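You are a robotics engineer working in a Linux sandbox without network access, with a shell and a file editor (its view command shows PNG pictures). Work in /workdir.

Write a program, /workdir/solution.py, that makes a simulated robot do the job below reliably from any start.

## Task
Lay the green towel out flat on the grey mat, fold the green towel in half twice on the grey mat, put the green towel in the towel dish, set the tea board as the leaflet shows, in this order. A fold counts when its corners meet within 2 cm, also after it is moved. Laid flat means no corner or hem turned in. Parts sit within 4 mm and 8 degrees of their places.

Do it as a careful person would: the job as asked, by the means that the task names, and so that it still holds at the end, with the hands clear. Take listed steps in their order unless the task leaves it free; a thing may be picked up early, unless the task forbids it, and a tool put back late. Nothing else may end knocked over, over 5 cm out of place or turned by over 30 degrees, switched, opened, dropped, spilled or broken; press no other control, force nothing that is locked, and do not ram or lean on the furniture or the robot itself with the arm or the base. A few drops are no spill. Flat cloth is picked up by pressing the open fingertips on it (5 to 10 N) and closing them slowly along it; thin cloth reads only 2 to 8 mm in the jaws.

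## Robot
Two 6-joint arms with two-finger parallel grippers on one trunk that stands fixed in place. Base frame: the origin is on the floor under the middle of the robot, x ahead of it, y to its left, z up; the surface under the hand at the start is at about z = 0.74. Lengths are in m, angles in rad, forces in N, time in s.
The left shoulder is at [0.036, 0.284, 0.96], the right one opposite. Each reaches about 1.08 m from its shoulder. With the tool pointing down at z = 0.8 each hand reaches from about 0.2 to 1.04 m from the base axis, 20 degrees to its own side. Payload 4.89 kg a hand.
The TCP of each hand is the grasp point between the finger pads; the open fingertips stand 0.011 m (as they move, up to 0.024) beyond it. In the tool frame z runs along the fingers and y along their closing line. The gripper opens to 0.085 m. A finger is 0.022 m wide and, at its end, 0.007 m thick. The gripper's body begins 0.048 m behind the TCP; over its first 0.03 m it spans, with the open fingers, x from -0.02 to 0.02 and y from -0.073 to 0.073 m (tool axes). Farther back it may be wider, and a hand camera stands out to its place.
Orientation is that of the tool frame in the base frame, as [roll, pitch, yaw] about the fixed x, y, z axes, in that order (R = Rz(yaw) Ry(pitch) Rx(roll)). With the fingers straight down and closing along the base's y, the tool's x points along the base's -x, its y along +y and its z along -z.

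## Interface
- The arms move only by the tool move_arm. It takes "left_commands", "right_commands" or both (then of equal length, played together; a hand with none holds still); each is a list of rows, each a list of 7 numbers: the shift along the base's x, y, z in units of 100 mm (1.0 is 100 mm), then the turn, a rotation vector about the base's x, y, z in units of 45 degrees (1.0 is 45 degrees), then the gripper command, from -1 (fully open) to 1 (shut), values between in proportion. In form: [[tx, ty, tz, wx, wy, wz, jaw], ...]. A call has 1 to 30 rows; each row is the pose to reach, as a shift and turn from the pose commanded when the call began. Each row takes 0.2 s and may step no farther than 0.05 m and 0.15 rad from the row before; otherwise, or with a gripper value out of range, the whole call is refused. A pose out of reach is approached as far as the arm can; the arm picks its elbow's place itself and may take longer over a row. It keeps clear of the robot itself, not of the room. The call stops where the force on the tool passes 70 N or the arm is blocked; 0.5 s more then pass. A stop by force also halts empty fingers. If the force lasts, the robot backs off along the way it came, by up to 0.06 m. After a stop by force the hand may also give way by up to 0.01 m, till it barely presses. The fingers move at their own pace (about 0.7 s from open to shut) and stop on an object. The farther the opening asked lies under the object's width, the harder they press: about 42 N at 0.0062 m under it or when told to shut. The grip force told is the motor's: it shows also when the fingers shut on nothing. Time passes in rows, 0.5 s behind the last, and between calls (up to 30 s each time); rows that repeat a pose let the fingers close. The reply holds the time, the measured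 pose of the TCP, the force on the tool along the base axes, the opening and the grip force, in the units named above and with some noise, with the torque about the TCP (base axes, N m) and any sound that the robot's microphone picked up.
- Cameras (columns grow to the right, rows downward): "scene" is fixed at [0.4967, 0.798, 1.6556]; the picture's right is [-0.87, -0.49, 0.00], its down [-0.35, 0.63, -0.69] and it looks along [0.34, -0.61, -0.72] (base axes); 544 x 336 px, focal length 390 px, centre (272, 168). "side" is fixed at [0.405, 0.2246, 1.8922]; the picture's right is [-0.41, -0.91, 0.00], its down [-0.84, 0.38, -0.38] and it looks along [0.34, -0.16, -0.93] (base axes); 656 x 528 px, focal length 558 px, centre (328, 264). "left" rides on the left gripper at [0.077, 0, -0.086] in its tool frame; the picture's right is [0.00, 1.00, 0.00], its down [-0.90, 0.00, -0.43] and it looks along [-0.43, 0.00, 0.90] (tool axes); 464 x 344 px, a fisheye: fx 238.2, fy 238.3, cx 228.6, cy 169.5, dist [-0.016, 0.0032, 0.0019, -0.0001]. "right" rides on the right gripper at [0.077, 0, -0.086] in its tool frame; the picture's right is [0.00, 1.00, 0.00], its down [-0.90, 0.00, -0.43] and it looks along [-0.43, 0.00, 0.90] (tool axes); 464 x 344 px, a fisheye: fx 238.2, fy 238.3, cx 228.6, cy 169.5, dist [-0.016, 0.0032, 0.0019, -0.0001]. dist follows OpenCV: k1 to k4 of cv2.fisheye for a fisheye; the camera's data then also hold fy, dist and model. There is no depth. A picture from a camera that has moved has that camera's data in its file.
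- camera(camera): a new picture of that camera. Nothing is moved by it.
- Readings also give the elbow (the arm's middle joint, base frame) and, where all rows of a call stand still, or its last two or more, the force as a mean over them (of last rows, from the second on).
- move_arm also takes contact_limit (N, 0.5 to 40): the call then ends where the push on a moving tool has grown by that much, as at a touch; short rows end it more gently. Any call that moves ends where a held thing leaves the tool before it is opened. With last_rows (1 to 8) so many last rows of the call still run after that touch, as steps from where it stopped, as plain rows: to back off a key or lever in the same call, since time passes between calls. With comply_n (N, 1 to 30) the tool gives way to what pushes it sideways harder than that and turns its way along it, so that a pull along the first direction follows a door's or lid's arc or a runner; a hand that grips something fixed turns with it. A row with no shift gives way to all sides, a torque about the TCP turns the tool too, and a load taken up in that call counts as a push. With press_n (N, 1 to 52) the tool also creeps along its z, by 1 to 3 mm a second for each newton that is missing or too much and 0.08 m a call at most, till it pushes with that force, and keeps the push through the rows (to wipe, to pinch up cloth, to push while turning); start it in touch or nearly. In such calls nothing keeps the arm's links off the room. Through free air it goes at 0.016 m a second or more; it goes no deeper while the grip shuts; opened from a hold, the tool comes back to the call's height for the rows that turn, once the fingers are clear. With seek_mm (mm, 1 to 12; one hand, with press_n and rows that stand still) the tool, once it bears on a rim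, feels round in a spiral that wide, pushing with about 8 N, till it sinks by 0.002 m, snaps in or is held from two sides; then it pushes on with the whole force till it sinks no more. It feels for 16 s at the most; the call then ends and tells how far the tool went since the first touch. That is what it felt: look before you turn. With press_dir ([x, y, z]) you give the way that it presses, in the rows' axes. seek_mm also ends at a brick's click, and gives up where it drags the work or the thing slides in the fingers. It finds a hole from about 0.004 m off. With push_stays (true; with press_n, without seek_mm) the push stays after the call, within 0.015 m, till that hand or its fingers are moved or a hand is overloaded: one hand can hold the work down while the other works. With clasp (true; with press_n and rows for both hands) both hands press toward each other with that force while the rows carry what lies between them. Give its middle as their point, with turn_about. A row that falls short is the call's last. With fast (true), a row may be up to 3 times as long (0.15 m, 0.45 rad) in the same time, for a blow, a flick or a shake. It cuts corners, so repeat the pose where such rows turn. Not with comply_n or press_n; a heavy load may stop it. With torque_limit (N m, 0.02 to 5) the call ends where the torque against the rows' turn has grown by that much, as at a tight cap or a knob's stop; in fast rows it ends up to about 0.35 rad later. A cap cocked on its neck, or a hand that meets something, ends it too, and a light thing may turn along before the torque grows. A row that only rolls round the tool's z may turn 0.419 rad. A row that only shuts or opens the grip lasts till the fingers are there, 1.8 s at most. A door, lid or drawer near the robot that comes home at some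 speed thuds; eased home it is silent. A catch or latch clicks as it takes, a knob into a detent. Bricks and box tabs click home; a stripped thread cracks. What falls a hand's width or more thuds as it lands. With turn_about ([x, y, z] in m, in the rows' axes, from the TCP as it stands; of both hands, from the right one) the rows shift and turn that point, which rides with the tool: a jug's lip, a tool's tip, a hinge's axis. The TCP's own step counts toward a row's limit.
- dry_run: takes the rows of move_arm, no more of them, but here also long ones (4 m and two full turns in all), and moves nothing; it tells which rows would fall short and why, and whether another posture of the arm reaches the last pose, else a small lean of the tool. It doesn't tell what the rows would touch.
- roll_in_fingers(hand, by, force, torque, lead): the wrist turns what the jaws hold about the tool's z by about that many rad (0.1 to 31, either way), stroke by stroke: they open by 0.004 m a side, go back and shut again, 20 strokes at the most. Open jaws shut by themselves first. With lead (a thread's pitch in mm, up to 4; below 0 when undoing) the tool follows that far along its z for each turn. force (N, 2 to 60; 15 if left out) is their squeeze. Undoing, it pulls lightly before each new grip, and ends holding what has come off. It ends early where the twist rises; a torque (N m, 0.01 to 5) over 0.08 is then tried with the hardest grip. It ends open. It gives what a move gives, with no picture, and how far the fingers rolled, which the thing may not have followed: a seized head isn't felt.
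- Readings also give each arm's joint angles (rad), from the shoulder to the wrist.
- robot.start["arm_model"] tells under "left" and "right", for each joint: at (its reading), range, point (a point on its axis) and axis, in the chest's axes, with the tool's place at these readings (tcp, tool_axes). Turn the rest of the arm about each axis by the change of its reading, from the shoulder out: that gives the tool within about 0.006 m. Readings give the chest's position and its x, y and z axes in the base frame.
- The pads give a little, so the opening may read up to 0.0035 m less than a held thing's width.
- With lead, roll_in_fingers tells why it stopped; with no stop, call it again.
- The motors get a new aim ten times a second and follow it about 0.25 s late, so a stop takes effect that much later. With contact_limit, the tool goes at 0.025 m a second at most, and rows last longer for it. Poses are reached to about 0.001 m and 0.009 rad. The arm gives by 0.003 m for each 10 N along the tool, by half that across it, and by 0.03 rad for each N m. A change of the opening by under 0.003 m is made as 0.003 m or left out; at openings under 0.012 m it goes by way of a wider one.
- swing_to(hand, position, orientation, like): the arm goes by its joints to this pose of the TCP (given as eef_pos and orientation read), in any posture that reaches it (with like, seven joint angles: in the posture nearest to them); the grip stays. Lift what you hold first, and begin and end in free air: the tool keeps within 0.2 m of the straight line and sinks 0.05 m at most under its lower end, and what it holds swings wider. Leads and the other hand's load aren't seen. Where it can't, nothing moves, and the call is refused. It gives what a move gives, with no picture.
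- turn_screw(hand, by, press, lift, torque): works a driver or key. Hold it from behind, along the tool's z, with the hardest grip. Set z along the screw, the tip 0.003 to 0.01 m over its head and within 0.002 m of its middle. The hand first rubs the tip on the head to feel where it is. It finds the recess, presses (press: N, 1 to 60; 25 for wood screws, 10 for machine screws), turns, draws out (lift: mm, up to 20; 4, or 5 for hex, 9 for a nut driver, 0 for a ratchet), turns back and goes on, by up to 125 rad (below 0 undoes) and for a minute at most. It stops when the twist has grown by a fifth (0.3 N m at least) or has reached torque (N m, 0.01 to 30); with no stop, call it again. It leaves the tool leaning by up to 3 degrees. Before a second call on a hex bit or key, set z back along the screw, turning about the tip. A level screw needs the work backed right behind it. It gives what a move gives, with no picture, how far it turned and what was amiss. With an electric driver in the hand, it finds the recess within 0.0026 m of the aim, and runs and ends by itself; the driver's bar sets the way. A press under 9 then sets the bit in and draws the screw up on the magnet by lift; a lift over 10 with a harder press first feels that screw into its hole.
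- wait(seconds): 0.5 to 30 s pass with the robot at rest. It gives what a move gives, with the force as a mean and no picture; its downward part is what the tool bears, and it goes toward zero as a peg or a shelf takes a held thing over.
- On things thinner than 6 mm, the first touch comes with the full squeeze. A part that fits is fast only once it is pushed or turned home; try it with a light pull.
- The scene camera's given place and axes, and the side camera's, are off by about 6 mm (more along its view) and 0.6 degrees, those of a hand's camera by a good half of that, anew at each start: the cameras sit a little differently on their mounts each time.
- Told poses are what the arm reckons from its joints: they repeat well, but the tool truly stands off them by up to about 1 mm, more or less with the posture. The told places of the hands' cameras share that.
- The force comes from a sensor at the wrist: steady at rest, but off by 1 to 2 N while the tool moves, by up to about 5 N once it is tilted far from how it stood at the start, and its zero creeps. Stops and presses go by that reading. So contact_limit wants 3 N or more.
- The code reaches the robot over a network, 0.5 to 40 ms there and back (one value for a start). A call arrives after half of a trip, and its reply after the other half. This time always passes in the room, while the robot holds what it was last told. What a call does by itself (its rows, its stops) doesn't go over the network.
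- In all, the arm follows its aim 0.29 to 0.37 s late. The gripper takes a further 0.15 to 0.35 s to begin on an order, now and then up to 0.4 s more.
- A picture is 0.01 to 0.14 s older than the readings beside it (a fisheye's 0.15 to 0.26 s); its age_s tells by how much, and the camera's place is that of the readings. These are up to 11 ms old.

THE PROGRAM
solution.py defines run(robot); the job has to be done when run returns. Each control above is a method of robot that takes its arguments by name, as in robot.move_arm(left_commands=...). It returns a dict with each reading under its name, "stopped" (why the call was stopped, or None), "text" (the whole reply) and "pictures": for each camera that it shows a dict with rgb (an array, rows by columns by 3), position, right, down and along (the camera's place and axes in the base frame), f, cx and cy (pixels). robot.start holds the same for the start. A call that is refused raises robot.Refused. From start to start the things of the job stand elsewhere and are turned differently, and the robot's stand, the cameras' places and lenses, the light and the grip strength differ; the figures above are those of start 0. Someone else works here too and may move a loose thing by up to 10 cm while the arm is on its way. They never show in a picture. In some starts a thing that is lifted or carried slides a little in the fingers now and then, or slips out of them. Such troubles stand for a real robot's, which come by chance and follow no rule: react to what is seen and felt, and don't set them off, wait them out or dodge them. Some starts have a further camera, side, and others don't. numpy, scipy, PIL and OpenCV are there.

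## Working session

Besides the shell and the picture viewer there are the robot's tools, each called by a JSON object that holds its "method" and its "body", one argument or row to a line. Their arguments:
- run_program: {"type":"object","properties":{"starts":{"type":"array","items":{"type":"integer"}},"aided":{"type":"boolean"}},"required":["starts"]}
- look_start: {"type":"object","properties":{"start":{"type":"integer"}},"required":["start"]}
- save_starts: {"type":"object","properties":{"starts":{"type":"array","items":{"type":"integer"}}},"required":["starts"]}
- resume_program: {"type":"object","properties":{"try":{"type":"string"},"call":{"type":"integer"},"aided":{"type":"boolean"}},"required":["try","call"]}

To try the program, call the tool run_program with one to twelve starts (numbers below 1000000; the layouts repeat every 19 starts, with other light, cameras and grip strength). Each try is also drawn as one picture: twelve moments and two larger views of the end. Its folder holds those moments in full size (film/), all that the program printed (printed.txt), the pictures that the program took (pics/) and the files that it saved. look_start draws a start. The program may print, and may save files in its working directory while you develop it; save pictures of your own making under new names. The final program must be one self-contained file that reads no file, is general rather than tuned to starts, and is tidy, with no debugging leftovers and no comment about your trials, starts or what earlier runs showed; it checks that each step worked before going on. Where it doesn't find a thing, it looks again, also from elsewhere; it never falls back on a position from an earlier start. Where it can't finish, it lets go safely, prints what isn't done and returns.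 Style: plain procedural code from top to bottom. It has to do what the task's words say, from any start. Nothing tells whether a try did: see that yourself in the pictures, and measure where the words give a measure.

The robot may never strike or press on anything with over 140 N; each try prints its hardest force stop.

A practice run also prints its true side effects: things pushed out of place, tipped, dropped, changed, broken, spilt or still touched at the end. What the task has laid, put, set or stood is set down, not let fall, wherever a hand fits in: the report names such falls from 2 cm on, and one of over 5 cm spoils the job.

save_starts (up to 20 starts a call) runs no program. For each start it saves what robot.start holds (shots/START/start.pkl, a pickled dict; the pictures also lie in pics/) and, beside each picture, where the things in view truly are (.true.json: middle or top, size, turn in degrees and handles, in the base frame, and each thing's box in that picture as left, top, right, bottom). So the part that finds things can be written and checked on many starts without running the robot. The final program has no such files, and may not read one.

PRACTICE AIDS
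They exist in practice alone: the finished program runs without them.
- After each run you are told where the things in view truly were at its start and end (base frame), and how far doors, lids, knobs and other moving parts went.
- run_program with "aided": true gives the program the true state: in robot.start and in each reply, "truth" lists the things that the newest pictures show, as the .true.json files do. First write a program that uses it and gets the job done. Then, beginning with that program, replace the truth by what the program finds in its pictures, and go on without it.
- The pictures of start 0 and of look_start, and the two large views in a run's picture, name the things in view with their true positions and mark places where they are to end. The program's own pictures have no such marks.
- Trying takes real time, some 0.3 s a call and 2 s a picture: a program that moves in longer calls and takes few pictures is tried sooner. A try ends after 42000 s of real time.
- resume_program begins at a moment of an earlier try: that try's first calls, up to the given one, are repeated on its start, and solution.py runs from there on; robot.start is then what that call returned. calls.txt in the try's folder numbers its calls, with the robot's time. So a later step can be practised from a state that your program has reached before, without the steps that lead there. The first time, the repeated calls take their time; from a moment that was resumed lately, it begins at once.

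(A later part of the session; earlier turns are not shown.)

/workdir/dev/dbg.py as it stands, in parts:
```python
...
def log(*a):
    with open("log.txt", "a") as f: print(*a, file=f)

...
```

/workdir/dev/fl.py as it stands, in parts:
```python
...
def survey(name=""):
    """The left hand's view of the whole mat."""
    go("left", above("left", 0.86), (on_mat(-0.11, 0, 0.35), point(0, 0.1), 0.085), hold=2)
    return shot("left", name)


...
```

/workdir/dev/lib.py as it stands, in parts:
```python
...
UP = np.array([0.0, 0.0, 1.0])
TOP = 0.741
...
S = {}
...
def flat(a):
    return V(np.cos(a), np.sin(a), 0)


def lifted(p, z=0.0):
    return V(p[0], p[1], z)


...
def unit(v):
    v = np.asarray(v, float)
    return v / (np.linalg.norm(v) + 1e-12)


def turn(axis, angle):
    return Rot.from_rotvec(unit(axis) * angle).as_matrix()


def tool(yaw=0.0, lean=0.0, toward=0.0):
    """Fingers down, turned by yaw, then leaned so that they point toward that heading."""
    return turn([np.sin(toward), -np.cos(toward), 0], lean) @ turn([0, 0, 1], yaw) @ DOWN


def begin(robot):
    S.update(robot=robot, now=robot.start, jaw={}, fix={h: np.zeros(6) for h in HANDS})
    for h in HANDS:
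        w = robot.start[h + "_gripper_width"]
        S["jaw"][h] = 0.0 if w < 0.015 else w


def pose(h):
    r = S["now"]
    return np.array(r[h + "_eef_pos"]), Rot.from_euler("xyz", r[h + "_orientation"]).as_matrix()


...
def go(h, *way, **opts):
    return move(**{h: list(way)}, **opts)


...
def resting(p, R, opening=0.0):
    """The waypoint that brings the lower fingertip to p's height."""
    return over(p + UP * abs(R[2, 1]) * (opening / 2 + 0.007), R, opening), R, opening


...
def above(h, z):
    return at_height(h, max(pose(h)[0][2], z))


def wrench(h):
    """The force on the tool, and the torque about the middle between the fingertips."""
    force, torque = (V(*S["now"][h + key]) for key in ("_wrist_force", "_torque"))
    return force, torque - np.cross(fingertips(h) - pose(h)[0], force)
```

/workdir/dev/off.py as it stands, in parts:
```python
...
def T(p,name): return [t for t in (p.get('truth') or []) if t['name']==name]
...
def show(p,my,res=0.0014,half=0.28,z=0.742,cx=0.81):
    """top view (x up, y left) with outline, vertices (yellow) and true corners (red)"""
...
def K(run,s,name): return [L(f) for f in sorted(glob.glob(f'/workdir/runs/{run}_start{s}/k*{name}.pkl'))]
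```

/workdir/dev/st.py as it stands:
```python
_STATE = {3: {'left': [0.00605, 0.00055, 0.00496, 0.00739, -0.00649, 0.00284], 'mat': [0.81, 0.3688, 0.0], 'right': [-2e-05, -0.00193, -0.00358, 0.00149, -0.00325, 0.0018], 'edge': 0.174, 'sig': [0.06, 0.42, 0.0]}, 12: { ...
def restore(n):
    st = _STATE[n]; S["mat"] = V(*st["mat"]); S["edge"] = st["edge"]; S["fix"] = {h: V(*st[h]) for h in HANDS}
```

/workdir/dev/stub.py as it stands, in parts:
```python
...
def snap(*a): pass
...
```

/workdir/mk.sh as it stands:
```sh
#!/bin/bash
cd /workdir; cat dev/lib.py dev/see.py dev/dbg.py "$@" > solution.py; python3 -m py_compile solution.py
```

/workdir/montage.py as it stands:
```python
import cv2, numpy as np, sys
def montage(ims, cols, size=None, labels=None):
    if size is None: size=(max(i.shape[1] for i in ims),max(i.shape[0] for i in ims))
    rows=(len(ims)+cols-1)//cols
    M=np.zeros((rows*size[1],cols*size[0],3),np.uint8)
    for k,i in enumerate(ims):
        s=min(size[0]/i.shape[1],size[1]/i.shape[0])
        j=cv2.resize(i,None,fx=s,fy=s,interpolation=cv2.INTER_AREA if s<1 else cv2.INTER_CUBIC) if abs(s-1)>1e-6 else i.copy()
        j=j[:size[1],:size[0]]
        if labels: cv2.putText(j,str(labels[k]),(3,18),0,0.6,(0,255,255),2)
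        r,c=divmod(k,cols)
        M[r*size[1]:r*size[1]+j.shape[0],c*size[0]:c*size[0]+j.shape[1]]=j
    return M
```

View /workdir/v/a.png

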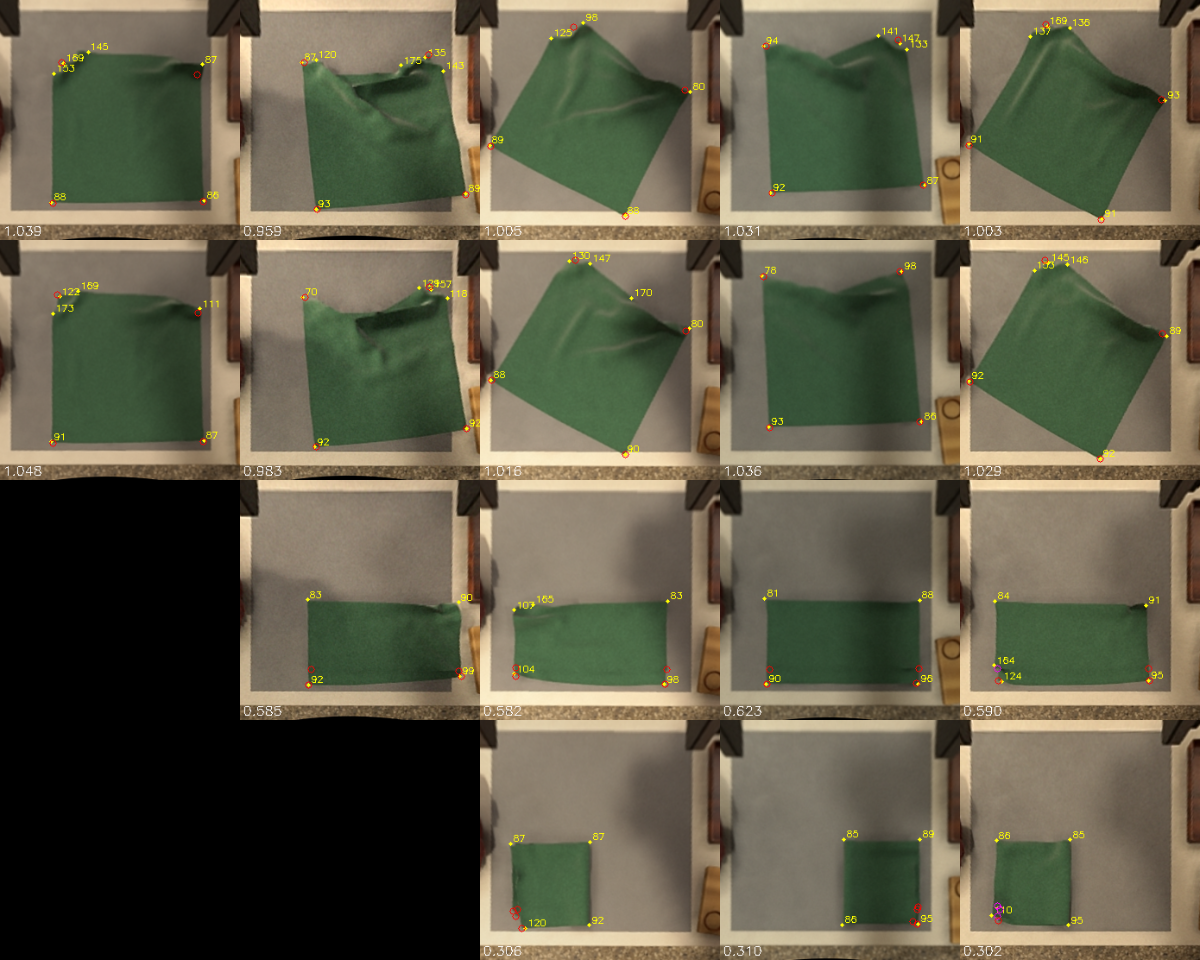

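```bash
cd /workdir
cat > /tmp/a.py <<'E'
exec(open('/workdir/dev/off.py').read())
for s in [19,24,26,27,31]:
    ps=K('032',s,'left_laid')[-2:]+K('032',s,'flat')
    o=[np.array(T(p,'green towel')[0]['own_corners']) for p in ps]
    iL=np.argmax(o[0]@[1,1,0]); iR=np.argmax(o[0]@[1,-1,0])
    print(s,'L',((o[1]-o[0])[iL]*1000).round(),'R',((o[2]-o[1])[iR]*1000).round(),[T(p,'green towel')[0]['lies_open'] for p in ps],[T(p,'green towel')[0]['top_z'] for p in ps])
    for n in ('one','two','dish'):
        for p in K('032',s,'left_'+n): 
            c=np.array(T(p,'green towel')[0]['own_corners']); D=np.linalg.norm(c[:,None]-c,axis=-1)+np.eye(4); print('   ',n,(np.sort(D,1)[:,0 if n=='one' else 2]*1000).round(),end='')
    print()
E
python3 /tmp/a.py; grep -h TEST runs/023_start0/log.txt runs/024_start0/log.txt | cut -c1-150
```

```text
19 L [16.  8.  1.] R [ 3. -3.  0.] [0.95, 0.96, 0.96] [0.769, 0.769, 0.761]

24 L [11.  0.  0.] R [16. -2.  0.] [0.87, 0.87, 0.89] [0.771, 0.77, 0.77]
    one [33. 33. 11. 11.]
26 L [14. -2.  0.] R [-1. -2.  0.] [0.91, 0.91, 0.92] [0.77, 0.77, 0.772]
    one [29. 17. 17. 29.]    two [40. 28. 39. 40.]
27 L [21.  6.  0.] R [18. -4.  1.] [0.92, 0.91, 0.92] [0.77, 0.771, 0.771]
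    one [31. 31. 31. 31.]    two [33. 35. 29. 35.]    dish [113. 113.  95.  99.]
31 L [8. 1. 1.] R [13. -2.  0.] [0.9, 0.93, 0.94] [0.772, 0.772, 0.772]
    one [24. 28. 28. 24.]    two [27. 35. 28. 35.]    dish [171. 178. 178. 166.]
TEST 0 9 0.005 -1.57 moved L/R [-1. 16.] [array([-6.4, -0.3, 17. ]), array([-7.2,  0.4,  9.5])]
TEST 0 9 0.002 -1.57 moved L/R [ 1. 17.] [array([-0.3, -0.1,  2. ]), array([-6.4,  0.1,  9.1])]
```

```bash
cd /workdir; for s in 24 26 27 31; do echo == $s; grep -E -A5 "towel flat" runs/032_start$s/log.txt | grep -v FLAT | cut -c1-150; grep -E "towel one|^placed" runs/032_start$s/log.txt | cut -c1-150; done; grep -n "def fold_one" -A28 dev/old/fd.py | cut -c1-190
```

```text
== 24
   towel flat open 0.89 own [[0.922, 0.465, 0.742], [0.609, 0.442, 0.745], [0.647, 0.129, 0.741], [0.942, 0.205, 0.742]] top 0.77 spread 0.434 k22
   share l -0.06 F6.3 rise0.0 z0.7429 lean0.00 r 0.81 F5.5 rise0.0 z0.7459 lean0.32
   share l -0.11 F8.0 rise0.0 z0.7429 lean0.00 r 0.93 F5.4 rise-0.5 z0.7459 lean0.32
   share l -0.20 F8.1 rise0.1 z0.7429 lean0.00 r -1.56 F5.8 rise-1.0 z0.7459 lean0.32
   share l 0.15 F6.5 rise0.2 z0.7429 lean0.01 r -0.17 F5.6 rise-0.4 z0.7460 lean0.32
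placed t=249.6 wall=1126  | l [0.7709, 0.4443, 0.7729] F[-0.4, -0.6, 0.0] w=0.0027 | r [0.7709, 0.1767, 0.7785] F[0.0, 2.8, 9.1] w=0.0024
   towel one open 0.52 own [[0.614, 0.457, 0.742], [0.646, 0.453, 0.748], [0.642, 0.144, 0.745], [0.632, 0.14, 0.741]] top 0.763 spread 0.318 k23
== 26
   towel flat open 0.92 own [[0.851, 0.272, 0.742], [0.999, 0.502, 0.742], [0.748, 0.676, 0.744], [0.593, 0.398, 0.742]] top 0.772 spread 0.419 k22
   share l -0.17 F7.3 rise0.0 z0.7429 lean0.01 r 0.66 F8.2 rise0.0 z0.7484 lean0.60
   share l 0.10 F7.1 rise0.1 z0.7429 lean0.01 r 0.67 F8.2 rise-0.4 z0.7484 lean0.60
   share l -0.40 F8.2 rise0.0 z0.7428 lean0.01 r 1.13 F7.6 rise-0.8 z0.7484 lean0.60
   share l 0.11 F7.5 rise0.3 z0.7429 lean0.01 r 0.67 F7.0 rise-1.4 z0.7482 lean0.60
placed t=253.4 wall=1164  | l [0.77, 0.6047, 0.7723] F[0.2, -0.4, 1.0] w=0.0024 | r [0.7652, 0.3226, 0.7748] F[-1.1, -1.6, -1.6] w=0.0024
   towel one open 0.52 own [[0.616, 0.315, 0.747], [0.632, 0.626, 0.744], [0.649, 0.627, 0.746], [0.645, 0.311, 0.745]] top 0.771 spread 0.316 k23
== 27
   towel flat open 0.92 own [[0.965, 0.41, 0.742], [0.975, 0.125, 0.743], [0.662, 0.084, 0.742], [0.65, 0.397, 0.745]] top 0.771 spread 0.445 k22
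   share l 0.80 F8.0 rise0.0 z0.7427 lean0.00 r 0.13 F6.6 rise0.0 z0.7450 lean0.22
   share l 0.06 F5.9 rise-0.5 z0.7428 lean0.00 r -0.23 F7.7 rise-0.1 z0.7450 lean0.22
RESULT 0 {'l': 0.0027, 'r': 0.0016}
placed t=243.1 wall=1122  | l [0.7706, 0.3897, 0.7736] F[-1.4, -4.1, 0.1] w=0.0027 | r [0.7701, 0.1117, 0.7736] F[-1.2, 4.5, 1.2] w=0.0016
placed t=243.1 wall=1122  | l [0.7706, 0.3897, 0.7736] F[-1.4, -4.1, 0.1] w=0.0027 | r [0.7701, 0.1117, 0.7736] F[-1.2, 4.5, 1.2] w=0.0016
   towel one open 0.54 own [[0.616, 0.403, 0.742], [0.617, 0.091, 0.75], [0.647, 0.086, 0.745], [0.646, 0.397, 0.747]] top 0.755 spread 0.319 k23
== 31
   towel flat open 0.94 own [[0.846, 0.278, 0.742], [0.998, 0.523, 0.743], [0.745, 0.681, 0.742], [0.584, 0.409, 0.741]] top 0.772 spread 0.429 k22
   share l -0.29 F6.7 rise0.0 z0.7434 lean0.01 r 0.49 F8.5 rise0.0 z0.7490 lean0.61
RESULT 0 {'l': 0.0027, 'r': 0.0021}
placed t=251.5 wall=1098  | l [0.7715, 0.6117, 0.7735] F[-0.1, -0.4, 0.7] w=0.0032 | r [0.767, 0.3245, 0.7748] F[-1.3, 2.2, -0.1] w=0.0021
   towel one open 0.53 own [[0.623, 0.306, 0.742], [0.623, 0.62, 0.745], [0.647, 0.622, 0.759], [0.647, 0.308, 0.745]] top 0.768 spread 0.317 k23
placed t=251.5 wall=1098  | l [0.7715, 0.6117, 0.7735] F[-0.1, -0.4, 0.7] w=0.0032 | r [0.767, 0.3245, 0.7748] F[-1.3, 2.2, -0.1] w=0.0021
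   towel one open 0.53 own [[0.623, 0.306, 0.742], [0.623, 0.62, 0.745], [0.647, 0.622, 0.759], [0.647, 0.308, 0.745]] top 0.768 spread 0.317 k23
53:def fold_one(my, c):
54-    ends = {"right": (c[0] + c[1]) / 2, "left": (c[2] + c[3]) / 2}
55-    u = unit(ends["left"] - ends["right"]); t = np.cross(u, UP)
56-    inset = 0.016
57-    span = np.linalg.norm(ends["left"] - ends["right"]) - 2 * inset
58-    mid = (ends["left"] + ends["right"]) / 2
59-    k = {"left": 0.5, "right": -0.5}
60-    yaw = {"left": -np.pi / 2, "right": np.pi / 2}
61-    move(**{h: [tips(h, mid + u * span * k[h] + [0, 0, 0.84], angle(t) + yaw[h], 0.04)] for h in HANDS})
62-    pinch({h: (mid + u * span * k[h], t, angle(t) + yaw[h]) for h in HANDS}, 0.04, 1, hem=False)
63-    def both(way, w=0.0): return {h: [tips(h, V(x, mid[1] + span * k[h], MAT + z), yaw[h], w) for x, z in way] for h in HANDS}
64-    move(**both([(mid[0], 0.17), (0.52, 0.17), (0.51, 0.10)]), step=0.04, hold=2)
65-    snap("side", "one_hang")
66-    move(**both([(0.62, 0.095), (0.70, 0.055), (0.755, 0.018), (0.77, 0.008)]), step=0.025, hold=1); say("placed")
67-    for h in HANDS: snap(h, "one_placed")
68-    move(**both([(0.775, 0.012)], 0.03), hold=4)
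69-    move(left=[(pose("left")[0] + [0, 0, 0.06],)] * 2, right=park_right(my))
70-    return survey(my, "one")
71-
72-def fold_two(my, c, depth=0.048, tilt=0.45):
73-    a, b = (c[0] + c[1]) / 2, (c[2] + c[3]) / 2
74-    t = unit(b - a); yaw = angle(t) - np.pi / 2
75-    w = depth + 0.01
76-    go("left", tips("left", a + [0, 0, 0.84], yaw, w))
77-    pinch({"left": (a + t * (depth - w / 2), -t, yaw)}, w, 2)
78-    b = b - 0.009 * t
79-    at = lambda s, z, tl=0.0, w=0.0, side=0.0: tips("left", b + t * s + np.cross(t, UP) * side + [0, 0, MAT + z], yaw, w, tl, t)
80-    go("left", at(-0.225, 0.07), at(-0.17, 0.095, 0.3 * tilt), at(-0.115, 0.07, 0.7 * tilt), step=0.025, hold=1)
81-    snap("left", "two_top"); snap("side", "two_top")
```

```bash
cd /workdir; cat > dev/e13.py <<'E'

def run(robot):
    begin(robot)
    restore(3)
    try:
        survey("flat")
        for side, tilt, force, step in ((0, 0, 4, .004), (0.45, 0, 4, .004), (0, 0.4, 4, .004), (0, -0.4, 4, .004), (0.45, 0, 8, .01), (0, 0, 2.5, .01), (0.45, 0, 3, .01)):
            res = []
            for k, d in ((0, 1), (3, 1), (1, -1), (2, -1)):
                o = S["own"].copy()
                start = lifted(o[k] + 0.033 * unit(lifted(o.mean(0) - o[k])), TOP)
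                R = turn([0, 1, 0], tilt * d) @ tool(-np.pi / 2, side, np.pi / 2)
                down = dict(press_n=force, press_dir=[0, 0, -1])
                go("left", *[resting(start + z * UP, R) for z in (0.05, 0.012)])
                go("left", resting(start + 0.004 * UP, R), step=0.008)
                go("left", (None,), hold=3, **down)
                go("left", (pose("left")[0] + [0.03 * d, 0, 0],), step=step, hold=1, **down)
                F = wrench("left")[0].round(1)
                go("left", above("left", 0.83))
                snap("side" if "side" in robot.start["pictures"] else "scene", "a")
                res.append("%d(F%.0f,%.0f)" % ((S["own"] - o)[k, 0] * 1000 * d, F[0], F[2]))
            log("TEST", side, tilt, force, step, *res)
            survey("flat")
    except Trouble as e:
        log("TROUBLE", e); print("trouble", e)
E
./mk.sh dev/fl.py dev/st.py dev/e13.py; tail -1 runs/031_start3/calls.txt
```

```text
114 230.7 s camera
```

{"method": "resume_program", "body": {
  "try": "031_start3",
  "call": 113,
  "aided": true
}}

```text
start 3: the program ran to its end; ended at 286 s after 37 calls; force stops 0; side effects: tea cloth is still touched; picture: runs/033_start3/film.png
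truly, at the start (base frame, m): green towel middle [0.945, -0.203, 0.764], its own corners [[0.981, -0.145, 0.762], [1.006, -0.266, 0.741], [0.917, -0.206, 0.796], [0.934, -0.113, 0.741]], 25% lying open; grey mat top [0.81, 0.37, 0.741], turned -90.0 degrees; towel dish top [0.885, 0.027, 0.744], turned -90.0 degrees; tea board middle [0.668, 0.039, 0.75], turned -86.0 degrees; clay teapot middle [0.71, -0.15, 0.766], turned -102.0 degrees; tea strainer middle [0.72, -0.275, 0.759], turned 125.0 degrees; teapot lid middle [0.804, -0.28, 0.756], turned -96.0 degrees; tasting cup middle [0.625, -0.101, 0.757], turned -92.0 degrees; tasting cup middle [0.619, -0.171, 0.757], turned -87.0 degrees; tasting cup middle [0.635, -0.269, 0.757], turned -79.0 degrees; leaflet middle [0.57, -0.447, 0.873], turned 0.0 degrees; brown sugar jar middle [0.605, -0.605, 0.807], turned 0.0 degrees; towel dish middle [0.885, 0.027, 0.75], turned -90.0 degrees; syrup stand middle [0.77, -0.65, 0.764], turned 0.0 degrees; honey jar middle [0.935, -0.605, 0.807], turned 0.0 degrees; pump collar middle [0.495, -0.63, 0.755], turned 0.0 degrees
truly, at the end (base frame, m): green towel middle [0.795, 0.343, 0.743], its own corners [[0.961, 0.493, 0.742], [0.647, 0.497, 0.748], [0.631, 0.19, 0.744], [0.937, 0.185, 0.751]], 97% lying open; grey mat top [0.81, 0.37, 0.741], turned -90.0 degrees; towel dish top [0.885, 0.027, 0.744], turned -90.0 degrees; tea board middle [0.668, 0.039, 0.75], turned -86.0 degrees; clay teapot middle [0.71, -0.15, 0.766], turned -102.0 degrees; tea strainer middle [0.72, -0.275, 0.759], turned 125.0 degrees; teapot lid middle [0.804, -0.28, 0.756], turned -96.0 degrees; tasting cup middle [0.625, -0.101, 0.757], turned -92.0 degrees; tasting cup middle [0.619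, -0.171, 0.757], turned -87.0 degrees; tasting cup middle [0.635, -0.269, 0.757], turned -79.0 degrees; towel dish middle [0.885, 0.027, 0.75], turned -90.0 degrees; leaflet middle [1.149, -0.102, 0.873], turned -88.0 degrees
trouble a place is out of the left arm's reach
```

```bash
cd /workdir; grep -E "TEST|towel flat|TROU" runs/033_start3/log.txt | cut -c1-170; cat > /tmp/a.py <<'E'
exec(open('/workdir/dev/off.py').read())
ims=[show(p,.33,res=0.0016,half=0.22,cx=0.78)[:275,:275] for p in K('033',3,'flat')]
while len(ims)%4: ims.append(ims[0]*0)
cv2.imwrite('v/a.png',np.vstack([np.hstack(ims[i:i+4]) for i in range(0,len(ims),4)]))
E
rm -f v/a.png; python3 /tmp/a.py
```

```text
   towel flat open 1.0 own [[0.935, 0.491, 0.742], [0.62, 0.477, 0.746], [0.63, 0.169, 0.742], [0.943, 0.178, 0.749]] top 0.749 spread 0.444 k1
TEST 0 0 4 0.004 23(F-4,5) 24(F-4,4) 24(F4,4) 26(F4,4)
   towel flat open 0.98 own [[0.932, 0.498, 0.742], [0.621, 0.484, 0.747], [0.623, 0.175, 0.743], [0.937, 0.185, 0.75]] top 0.751 spread 0.447 k6
TROUBLE a place is out of the left arm's reach
```

View /workdir/v/a.png

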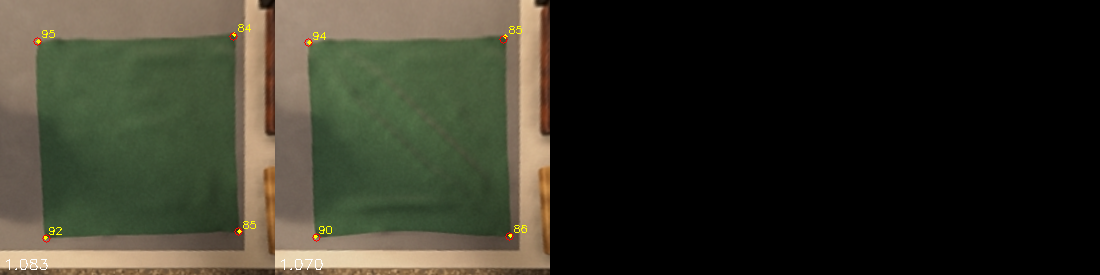

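```bash
cd /workdir; wc -l dev/*.py; cat mk.sh lg.sh
```

```text
   33 dev/dbg.py
   29 dev/e11.py
   10 dev/e12.py
   25 dev/e13.py
   50 dev/fake.py
  443 dev/fl.py
  275 dev/lib.py
   50 dev/off.py
    6 dev/pv.py
  200 dev/see.py
    4 dev/st.py
   15 dev/state.py
   34 dev/stub.py
   12 dev/sv.py
 1186 total
#!/bin/bash
cd /workdir; cat dev/lib.py dev/see.py dev/dbg.py "$@" > solution.py; python3 -m py_compile solution.py
#!/bin/bash
# lg.sh run "starts" pattern : compact log lines
for s in $2; do echo "== $s"; grep -E "$3" /workdir/runs/$1_start$s/log.txt | sed -E 's/F\[[^]]*\]//g; s/ wall=[0-9]+//; s/([0-9]\.[0-9]{3})[0-9]+(,|\])/\1\2/g; s/  +/ /g; s/0\./\./g' | cut -c1-${4:-170}; done
```

```bash
cd /workdir; cat dev/lib.py
```

```text
import re

import numpy as np
import cv2
from scipy import ndimage, optimize
from scipy.spatial.transform import Rotation as Rot

HANDS = ("left", "right")
DOWN = np.diag([-1.0, 1.0, -1.0])
UP = np.array([0.0, 0.0, 1.0])
TOP = 0.741
MAT = 0.42
DISH = 0.205
TOWEL = 0.317
BOARD = (0.176, 0.138)
S = {}


class Trouble(Exception):
    """A step did not go as it should."""


def V(*a):
    return np.array(a, float)


def flat(a):
    return V(np.cos(a), np.sin(a), 0)


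def lifted(p, z=0.0):
    return V(p[0], p[1], z)


def angle(v):
    return np.arctan2(v[1], v[0])


def wrap(a):
    return (a + np.pi) % (2 * np.pi) - np.pi


def unit(v):
    v = np.asarray(v, float)
    return v / (np.linalg.norm(v) + 1e-12)


def turn(axis, angle):
    return Rot.from_rotvec(unit(axis) * angle).as_matrix()


def tool(yaw=0.0, lean=0.0, toward=0.0):
    """Fingers down, turned by yaw, then leaned so that they point toward that heading."""
    return turn([np.sin(toward), -np.cos(toward), 0], lean) @ turn([0, 0, 1], yaw) @ DOWN


def begin(robot):
    S.update(robot=robot, now=robot.start, jaw={}, fix={h: np.zeros(6) for h in HANDS})
    for h in HANDS:
        w = robot.start[h + "_gripper_width"]
        S["jaw"][h] = 0.0 if w < 0.015 else w


def pose(h):
    r = S["now"]
    return np.array(r[h + "_eef_pos"]), Rot.from_euler("xyz", r[h + "_orientation"]).as_matrix()


def note(r):
    S["now"] = r
    return r


def rows_for(h, path):
    p0, R0 = pose(h)
    return [[*((p - p0) / 0.1), *(Rot.from_matrix(R @ R0.T).as_rotvec() / (np.pi / 4)),
             float(np.clip(1 - 2 * w / 0.085, -1, 1))] for p, R, w in path]


def between(h, a, b, t, twist=0.0):
    rv = Rot.from_matrix(b[1] @ a[1].T).as_rotvec()
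    return (a[0] + (b[0] - a[0]) * t, Rot.from_rotvec(rv * t).as_matrix() @ a[1] @ turn([0, 0, 1], twist * t),
            a[2] + (b[2] - a[2]) * t)


def unwinding(h, a, b):
    """The whole turn about the tool's z, if any, that keeps the last joint off its stop between two poses."""
    rolls = [links(h, *between(h, a, b, t)[:2])["roll"] for t in np.linspace(0, 1, 9)]
    return np.unwrap(rolls)[-1] - rolls[-1]


def move(left=None, right=None, step=0.045, spin=0.14, hold=0, **opts):
    """Each hand gets a list of waypoints (p, R, opening); None entries keep the last."""
    goals = {h: g for h, g in (("left", left), ("right", right)) if g is not None}
    goals = {h: (g if isinstance(g, list) else [g]) for h, g in goals.items()}
    last = {h: (*pose(h), S["jaw"][h]) for h in goals}
    paths = {h: [] for h in goals}
    for k in range(max(map(len, goals.values()))):
        nxt, twist, n = {}, {}, 1
        for h, g in goals.items():
            w = tuple(g[min(k, len(g) - 1)]) + (None,) * 3
            nxt[h] = tuple(last[h][i] if w[i] is None else w[i] for i in range(3))
            twist[h] = unwinding(h, last[h], nxt[h])
            turned = between(h, last[h], nxt[h], 0.01, twist[h])[1] @ last[h][1].T
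            n = max(n, np.linalg.norm(nxt[h][0] - last[h][0]) / step, 100 * Rot.from_matrix(turned).magnitude() / spin)
        n = int(np.ceil(n))
        for h in goals:
            paths[h] += [between(h, last[h], nxt[h], t, twist[h]) for t in np.arange(1, n + 1) / n]
        last = nxt
    for h in goals:
        paths[h] += [paths[h][-1]] * hold
    for h in goals:
        for p, R, _ in paths[h]:
            if not feasible(h, p, R, -0.003):
                log("INFEASIBLE", h, p.round(3), {k: np.round(v, 3).tolist() for k, v in links(h, p, R).items() if k not in ("elbow", "across")})
                raise Trouble("a place is out of the " + h + " arm's reach")
    done = 0
    while done < len(paths[h]):
        rows = {h: paths[h][done:done + 30] for h in goals}
        r = note(S["robot"].move_arm(**{h + "_commands": rows_for(h, rows[h]) for h in goals}, **opts))
        why = r["stopped"] or ""
        row = re.search(r"row (\d+)", why)
        count = int(row[1]) if row else len(rows[h])
        done += count
        S["jaw"].update({h: rows[h][count - 1][2] for h in goals})
        if "left the tool" in why and all(map(holds, goals)):
            say("flicker")
            continue
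        if why and "contact_limit" in opts and "left the tool" not in why:
            break
        if why or "out of reach" in r["text"]:
            say("STOPPED")
            raise Trouble(why or "an arm fell short")
    return r


def go(h, *way, **opts):
    return move(**{h: list(way)}, **opts)


def shot(h, name=""):
    return corrected(S["robot"].camera(camera=h)["pictures"][h], S["fix"][h])


def axes(pic):
    return np.array([pic["right"], pic["down"], pic["along"]], float)


def project(pic, P):
    q = (np.asarray(P, float) - pic["position"]) @ axes(pic).T
    if "dist" not in pic:
        return q[..., :2] / np.maximum(q[..., 2:], 1e-6) * pic["f"] + [pic["cx"], pic["cy"]]
    r = np.hypot(q[..., 0], q[..., 1]) + 1e-12
    t = np.arctan2(r, q[..., 2])
    d = t * (1 + sum(k * t ** (2 * i + 2) for i, k in enumerate(pic["dist"]))) / r
    return q[..., :2] * d[..., None] * [pic["f"], pic["fy"]] + [pic["cx"], pic["cy"]]


def rays(pic, uv):
    m = (np.asarray(uv, float) - [pic["cx"], pic["cy"]]) / [pic["f"], pic.get("fy", pic["f"])]
    if "dist" not in pic:
        q = np.concatenate([m, np.ones_like(m[..., :1])], -1)
    else:
        d = np.linalg.norm(m, axis=-1, keepdims=True) + 1e-12
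        t = d
        for _ in range(5):
            t = d / (1 + sum(k * t ** (2 * i + 2) for i, k in enumerate(pic["dist"])))
        q = np.concatenate([m / d * np.sin(t), np.cos(t)], -1)
    q = q @ axes(pic)
    return q / np.linalg.norm(q, axis=-1, keepdims=True)


def on_plane(pic, uv, z):
    d = rays(pic, uv)
    return pic["position"] + d * ((z - pic["position"][2]) / d[..., 2:])


def links(h, p, R):
    """Elbow, forearm end and wrist centre for a tool pose, the reach to spare and the last joint's turn."""
    model = S["robot"].start["arm_model"][h]
    base = np.array(model["point"][0]) + S["robot"].start["chest position"]
    side = 1.0 if h == "right" else -1.0
    wrist = p - 0.242 * R[:, 2]
    d = wrist - base
    a = np.arctan2(d[1], d[0]) - side * np.arcsin(min(1.0, 0.134 / np.hypot(d[0], d[1])))
    out, across = np.array([np.cos(a), np.sin(a), 0]), np.array([-np.sin(a), np.cos(a), 0])
    u = unit(np.cross(R[:, 2], across))
    end = wrist - 0.1 * u - side * 0.134 * across
    r, z = (end - base) @ out, (end - base)[2]
    far = np.hypot(r, z)
    rise = np.arctan2(z, r) + np.arccos(np.clip((far ** 2 + 0.425 ** 2 - 0.392 ** 2) / (0.85 * far), -1, 1))
    elbow = base + 0.425 * (np.cos(rise) * out + [0, 0, np.sin(rise)])
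    bend = np.arctan2(u[2], u @ out) - np.arctan2((end - elbow)[2], (end - elbow) @ out)
    return dict(elbow=elbow, end=end, wrist=wrist, across=side * across, spare=0.817 - far, bend=bend,
                roll=np.arctan2(-R[:, 1] @ u, -R[:, 0] @ u), skew=abs(R[:, 2] @ across))


def feasible(h, p, R, spare=0.015):
    k = links(h, p, R)
    clear = all(k[j][2] > 0.872 or k[j][0] < 0.47 for j in ("end", "wrist"))
    return clear and k["spare"] > spare and k["skew"] < 0.93 and abs(k["roll"]) < 3.03 and k["bend"] < 3.12 - 3 * spare


def width(h):
    return S["now"][h + "_gripper_width"]


def heading(h, p):
    """The direction in which the arm stretches to reach p."""
    base = np.array(S["robot"].start["arm_model"][h]["point"][0]) + S["robot"].start["chest position"]
    d = (p - base)[:2]
    return angle(d) + (1 if h == "left" else -1) * np.arcsin(0.134 / np.linalg.norm(d))


def point(head, lean, roll=0.0):
    """Fingers leaned from straight down toward a heading, then rolled about their own line."""
    return tool(head, lean, head) @ turn(UP, roll)


def upright(h, p, yaw, level=0.62, spare=0.016):
    """Fingers down and turned by yaw; leaned only as far as the reach needs, up to level about their closing line."""
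    out = flat(heading(h, p))
    side = flat(yaw) * (1 if flat(yaw) @ out > 0 else -1)
    for k in np.arange(0, 1.2, 0.02):
        R = turn(np.cross(out, UP), max(0, k - level)) @ tool(yaw, min(k, level), angle(side))
        if links(h, over(p, R, 0.0), R)["spare"] > spare:
            break
    return R


def tip_length(opening):
    """How far the fingertips stand beyond the TCP."""
    return 0.024 - 0.05715 * (1 - np.sqrt(1 - ((opening / 2 - 0.0054) / 0.05715) ** 2))


def fingertips(h):
    p, R = pose(h)
    return p + R[:, 2] * tip_length(min(width(h), 0.085))


def over(p, R, opening):
    """The TCP's place at which the lowest point between the fingertips is at p."""
    return p - R[:, 2] * tip_length(opening) - R[:, 0] * 0.011 * np.clip(-R[2, 0] * 10, -1, 1)


def resting(p, R, opening=0.0):
    """The waypoint that brings the lower fingertip to p's height."""
    return over(p + UP * abs(R[2, 1]) * (opening / 2 + 0.007), R, opening), R, opening


def tips(h, p, yaw, opening=0.0, tilt=None, level=0.62, spare=0.016):
    """The waypoint that brings the fingertips to p; tilt is a further turn as a rotation vector."""
    R = upright(h, p, yaw, level, spare)
    if tilt is not None:
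        R = Rot.from_rotvec(tilt).as_matrix() @ R
    return resting(p, R, opening)


def at_height(h, z):
    """The waypoint straight over or under the hand at that height, drawn in as far as the reach needs."""
    p, R = pose(h)
    p = lifted(p, z)
    while links(h, p, R)["spare"] < 0.005:
        p = p - 0.004 * flat(heading(h, p))
    return (p,)


def above(h, z):
    return at_height(h, max(pose(h)[0][2], z))


def wrench(h):
    """The force on the tool, and the torque about the middle between the fingertips."""
    force, torque = (V(*S["now"][h + key]) for key in ("_wrist_force", "_torque"))
    return force, torque - np.cross(fingertips(h) - pose(h)[0], force)
```

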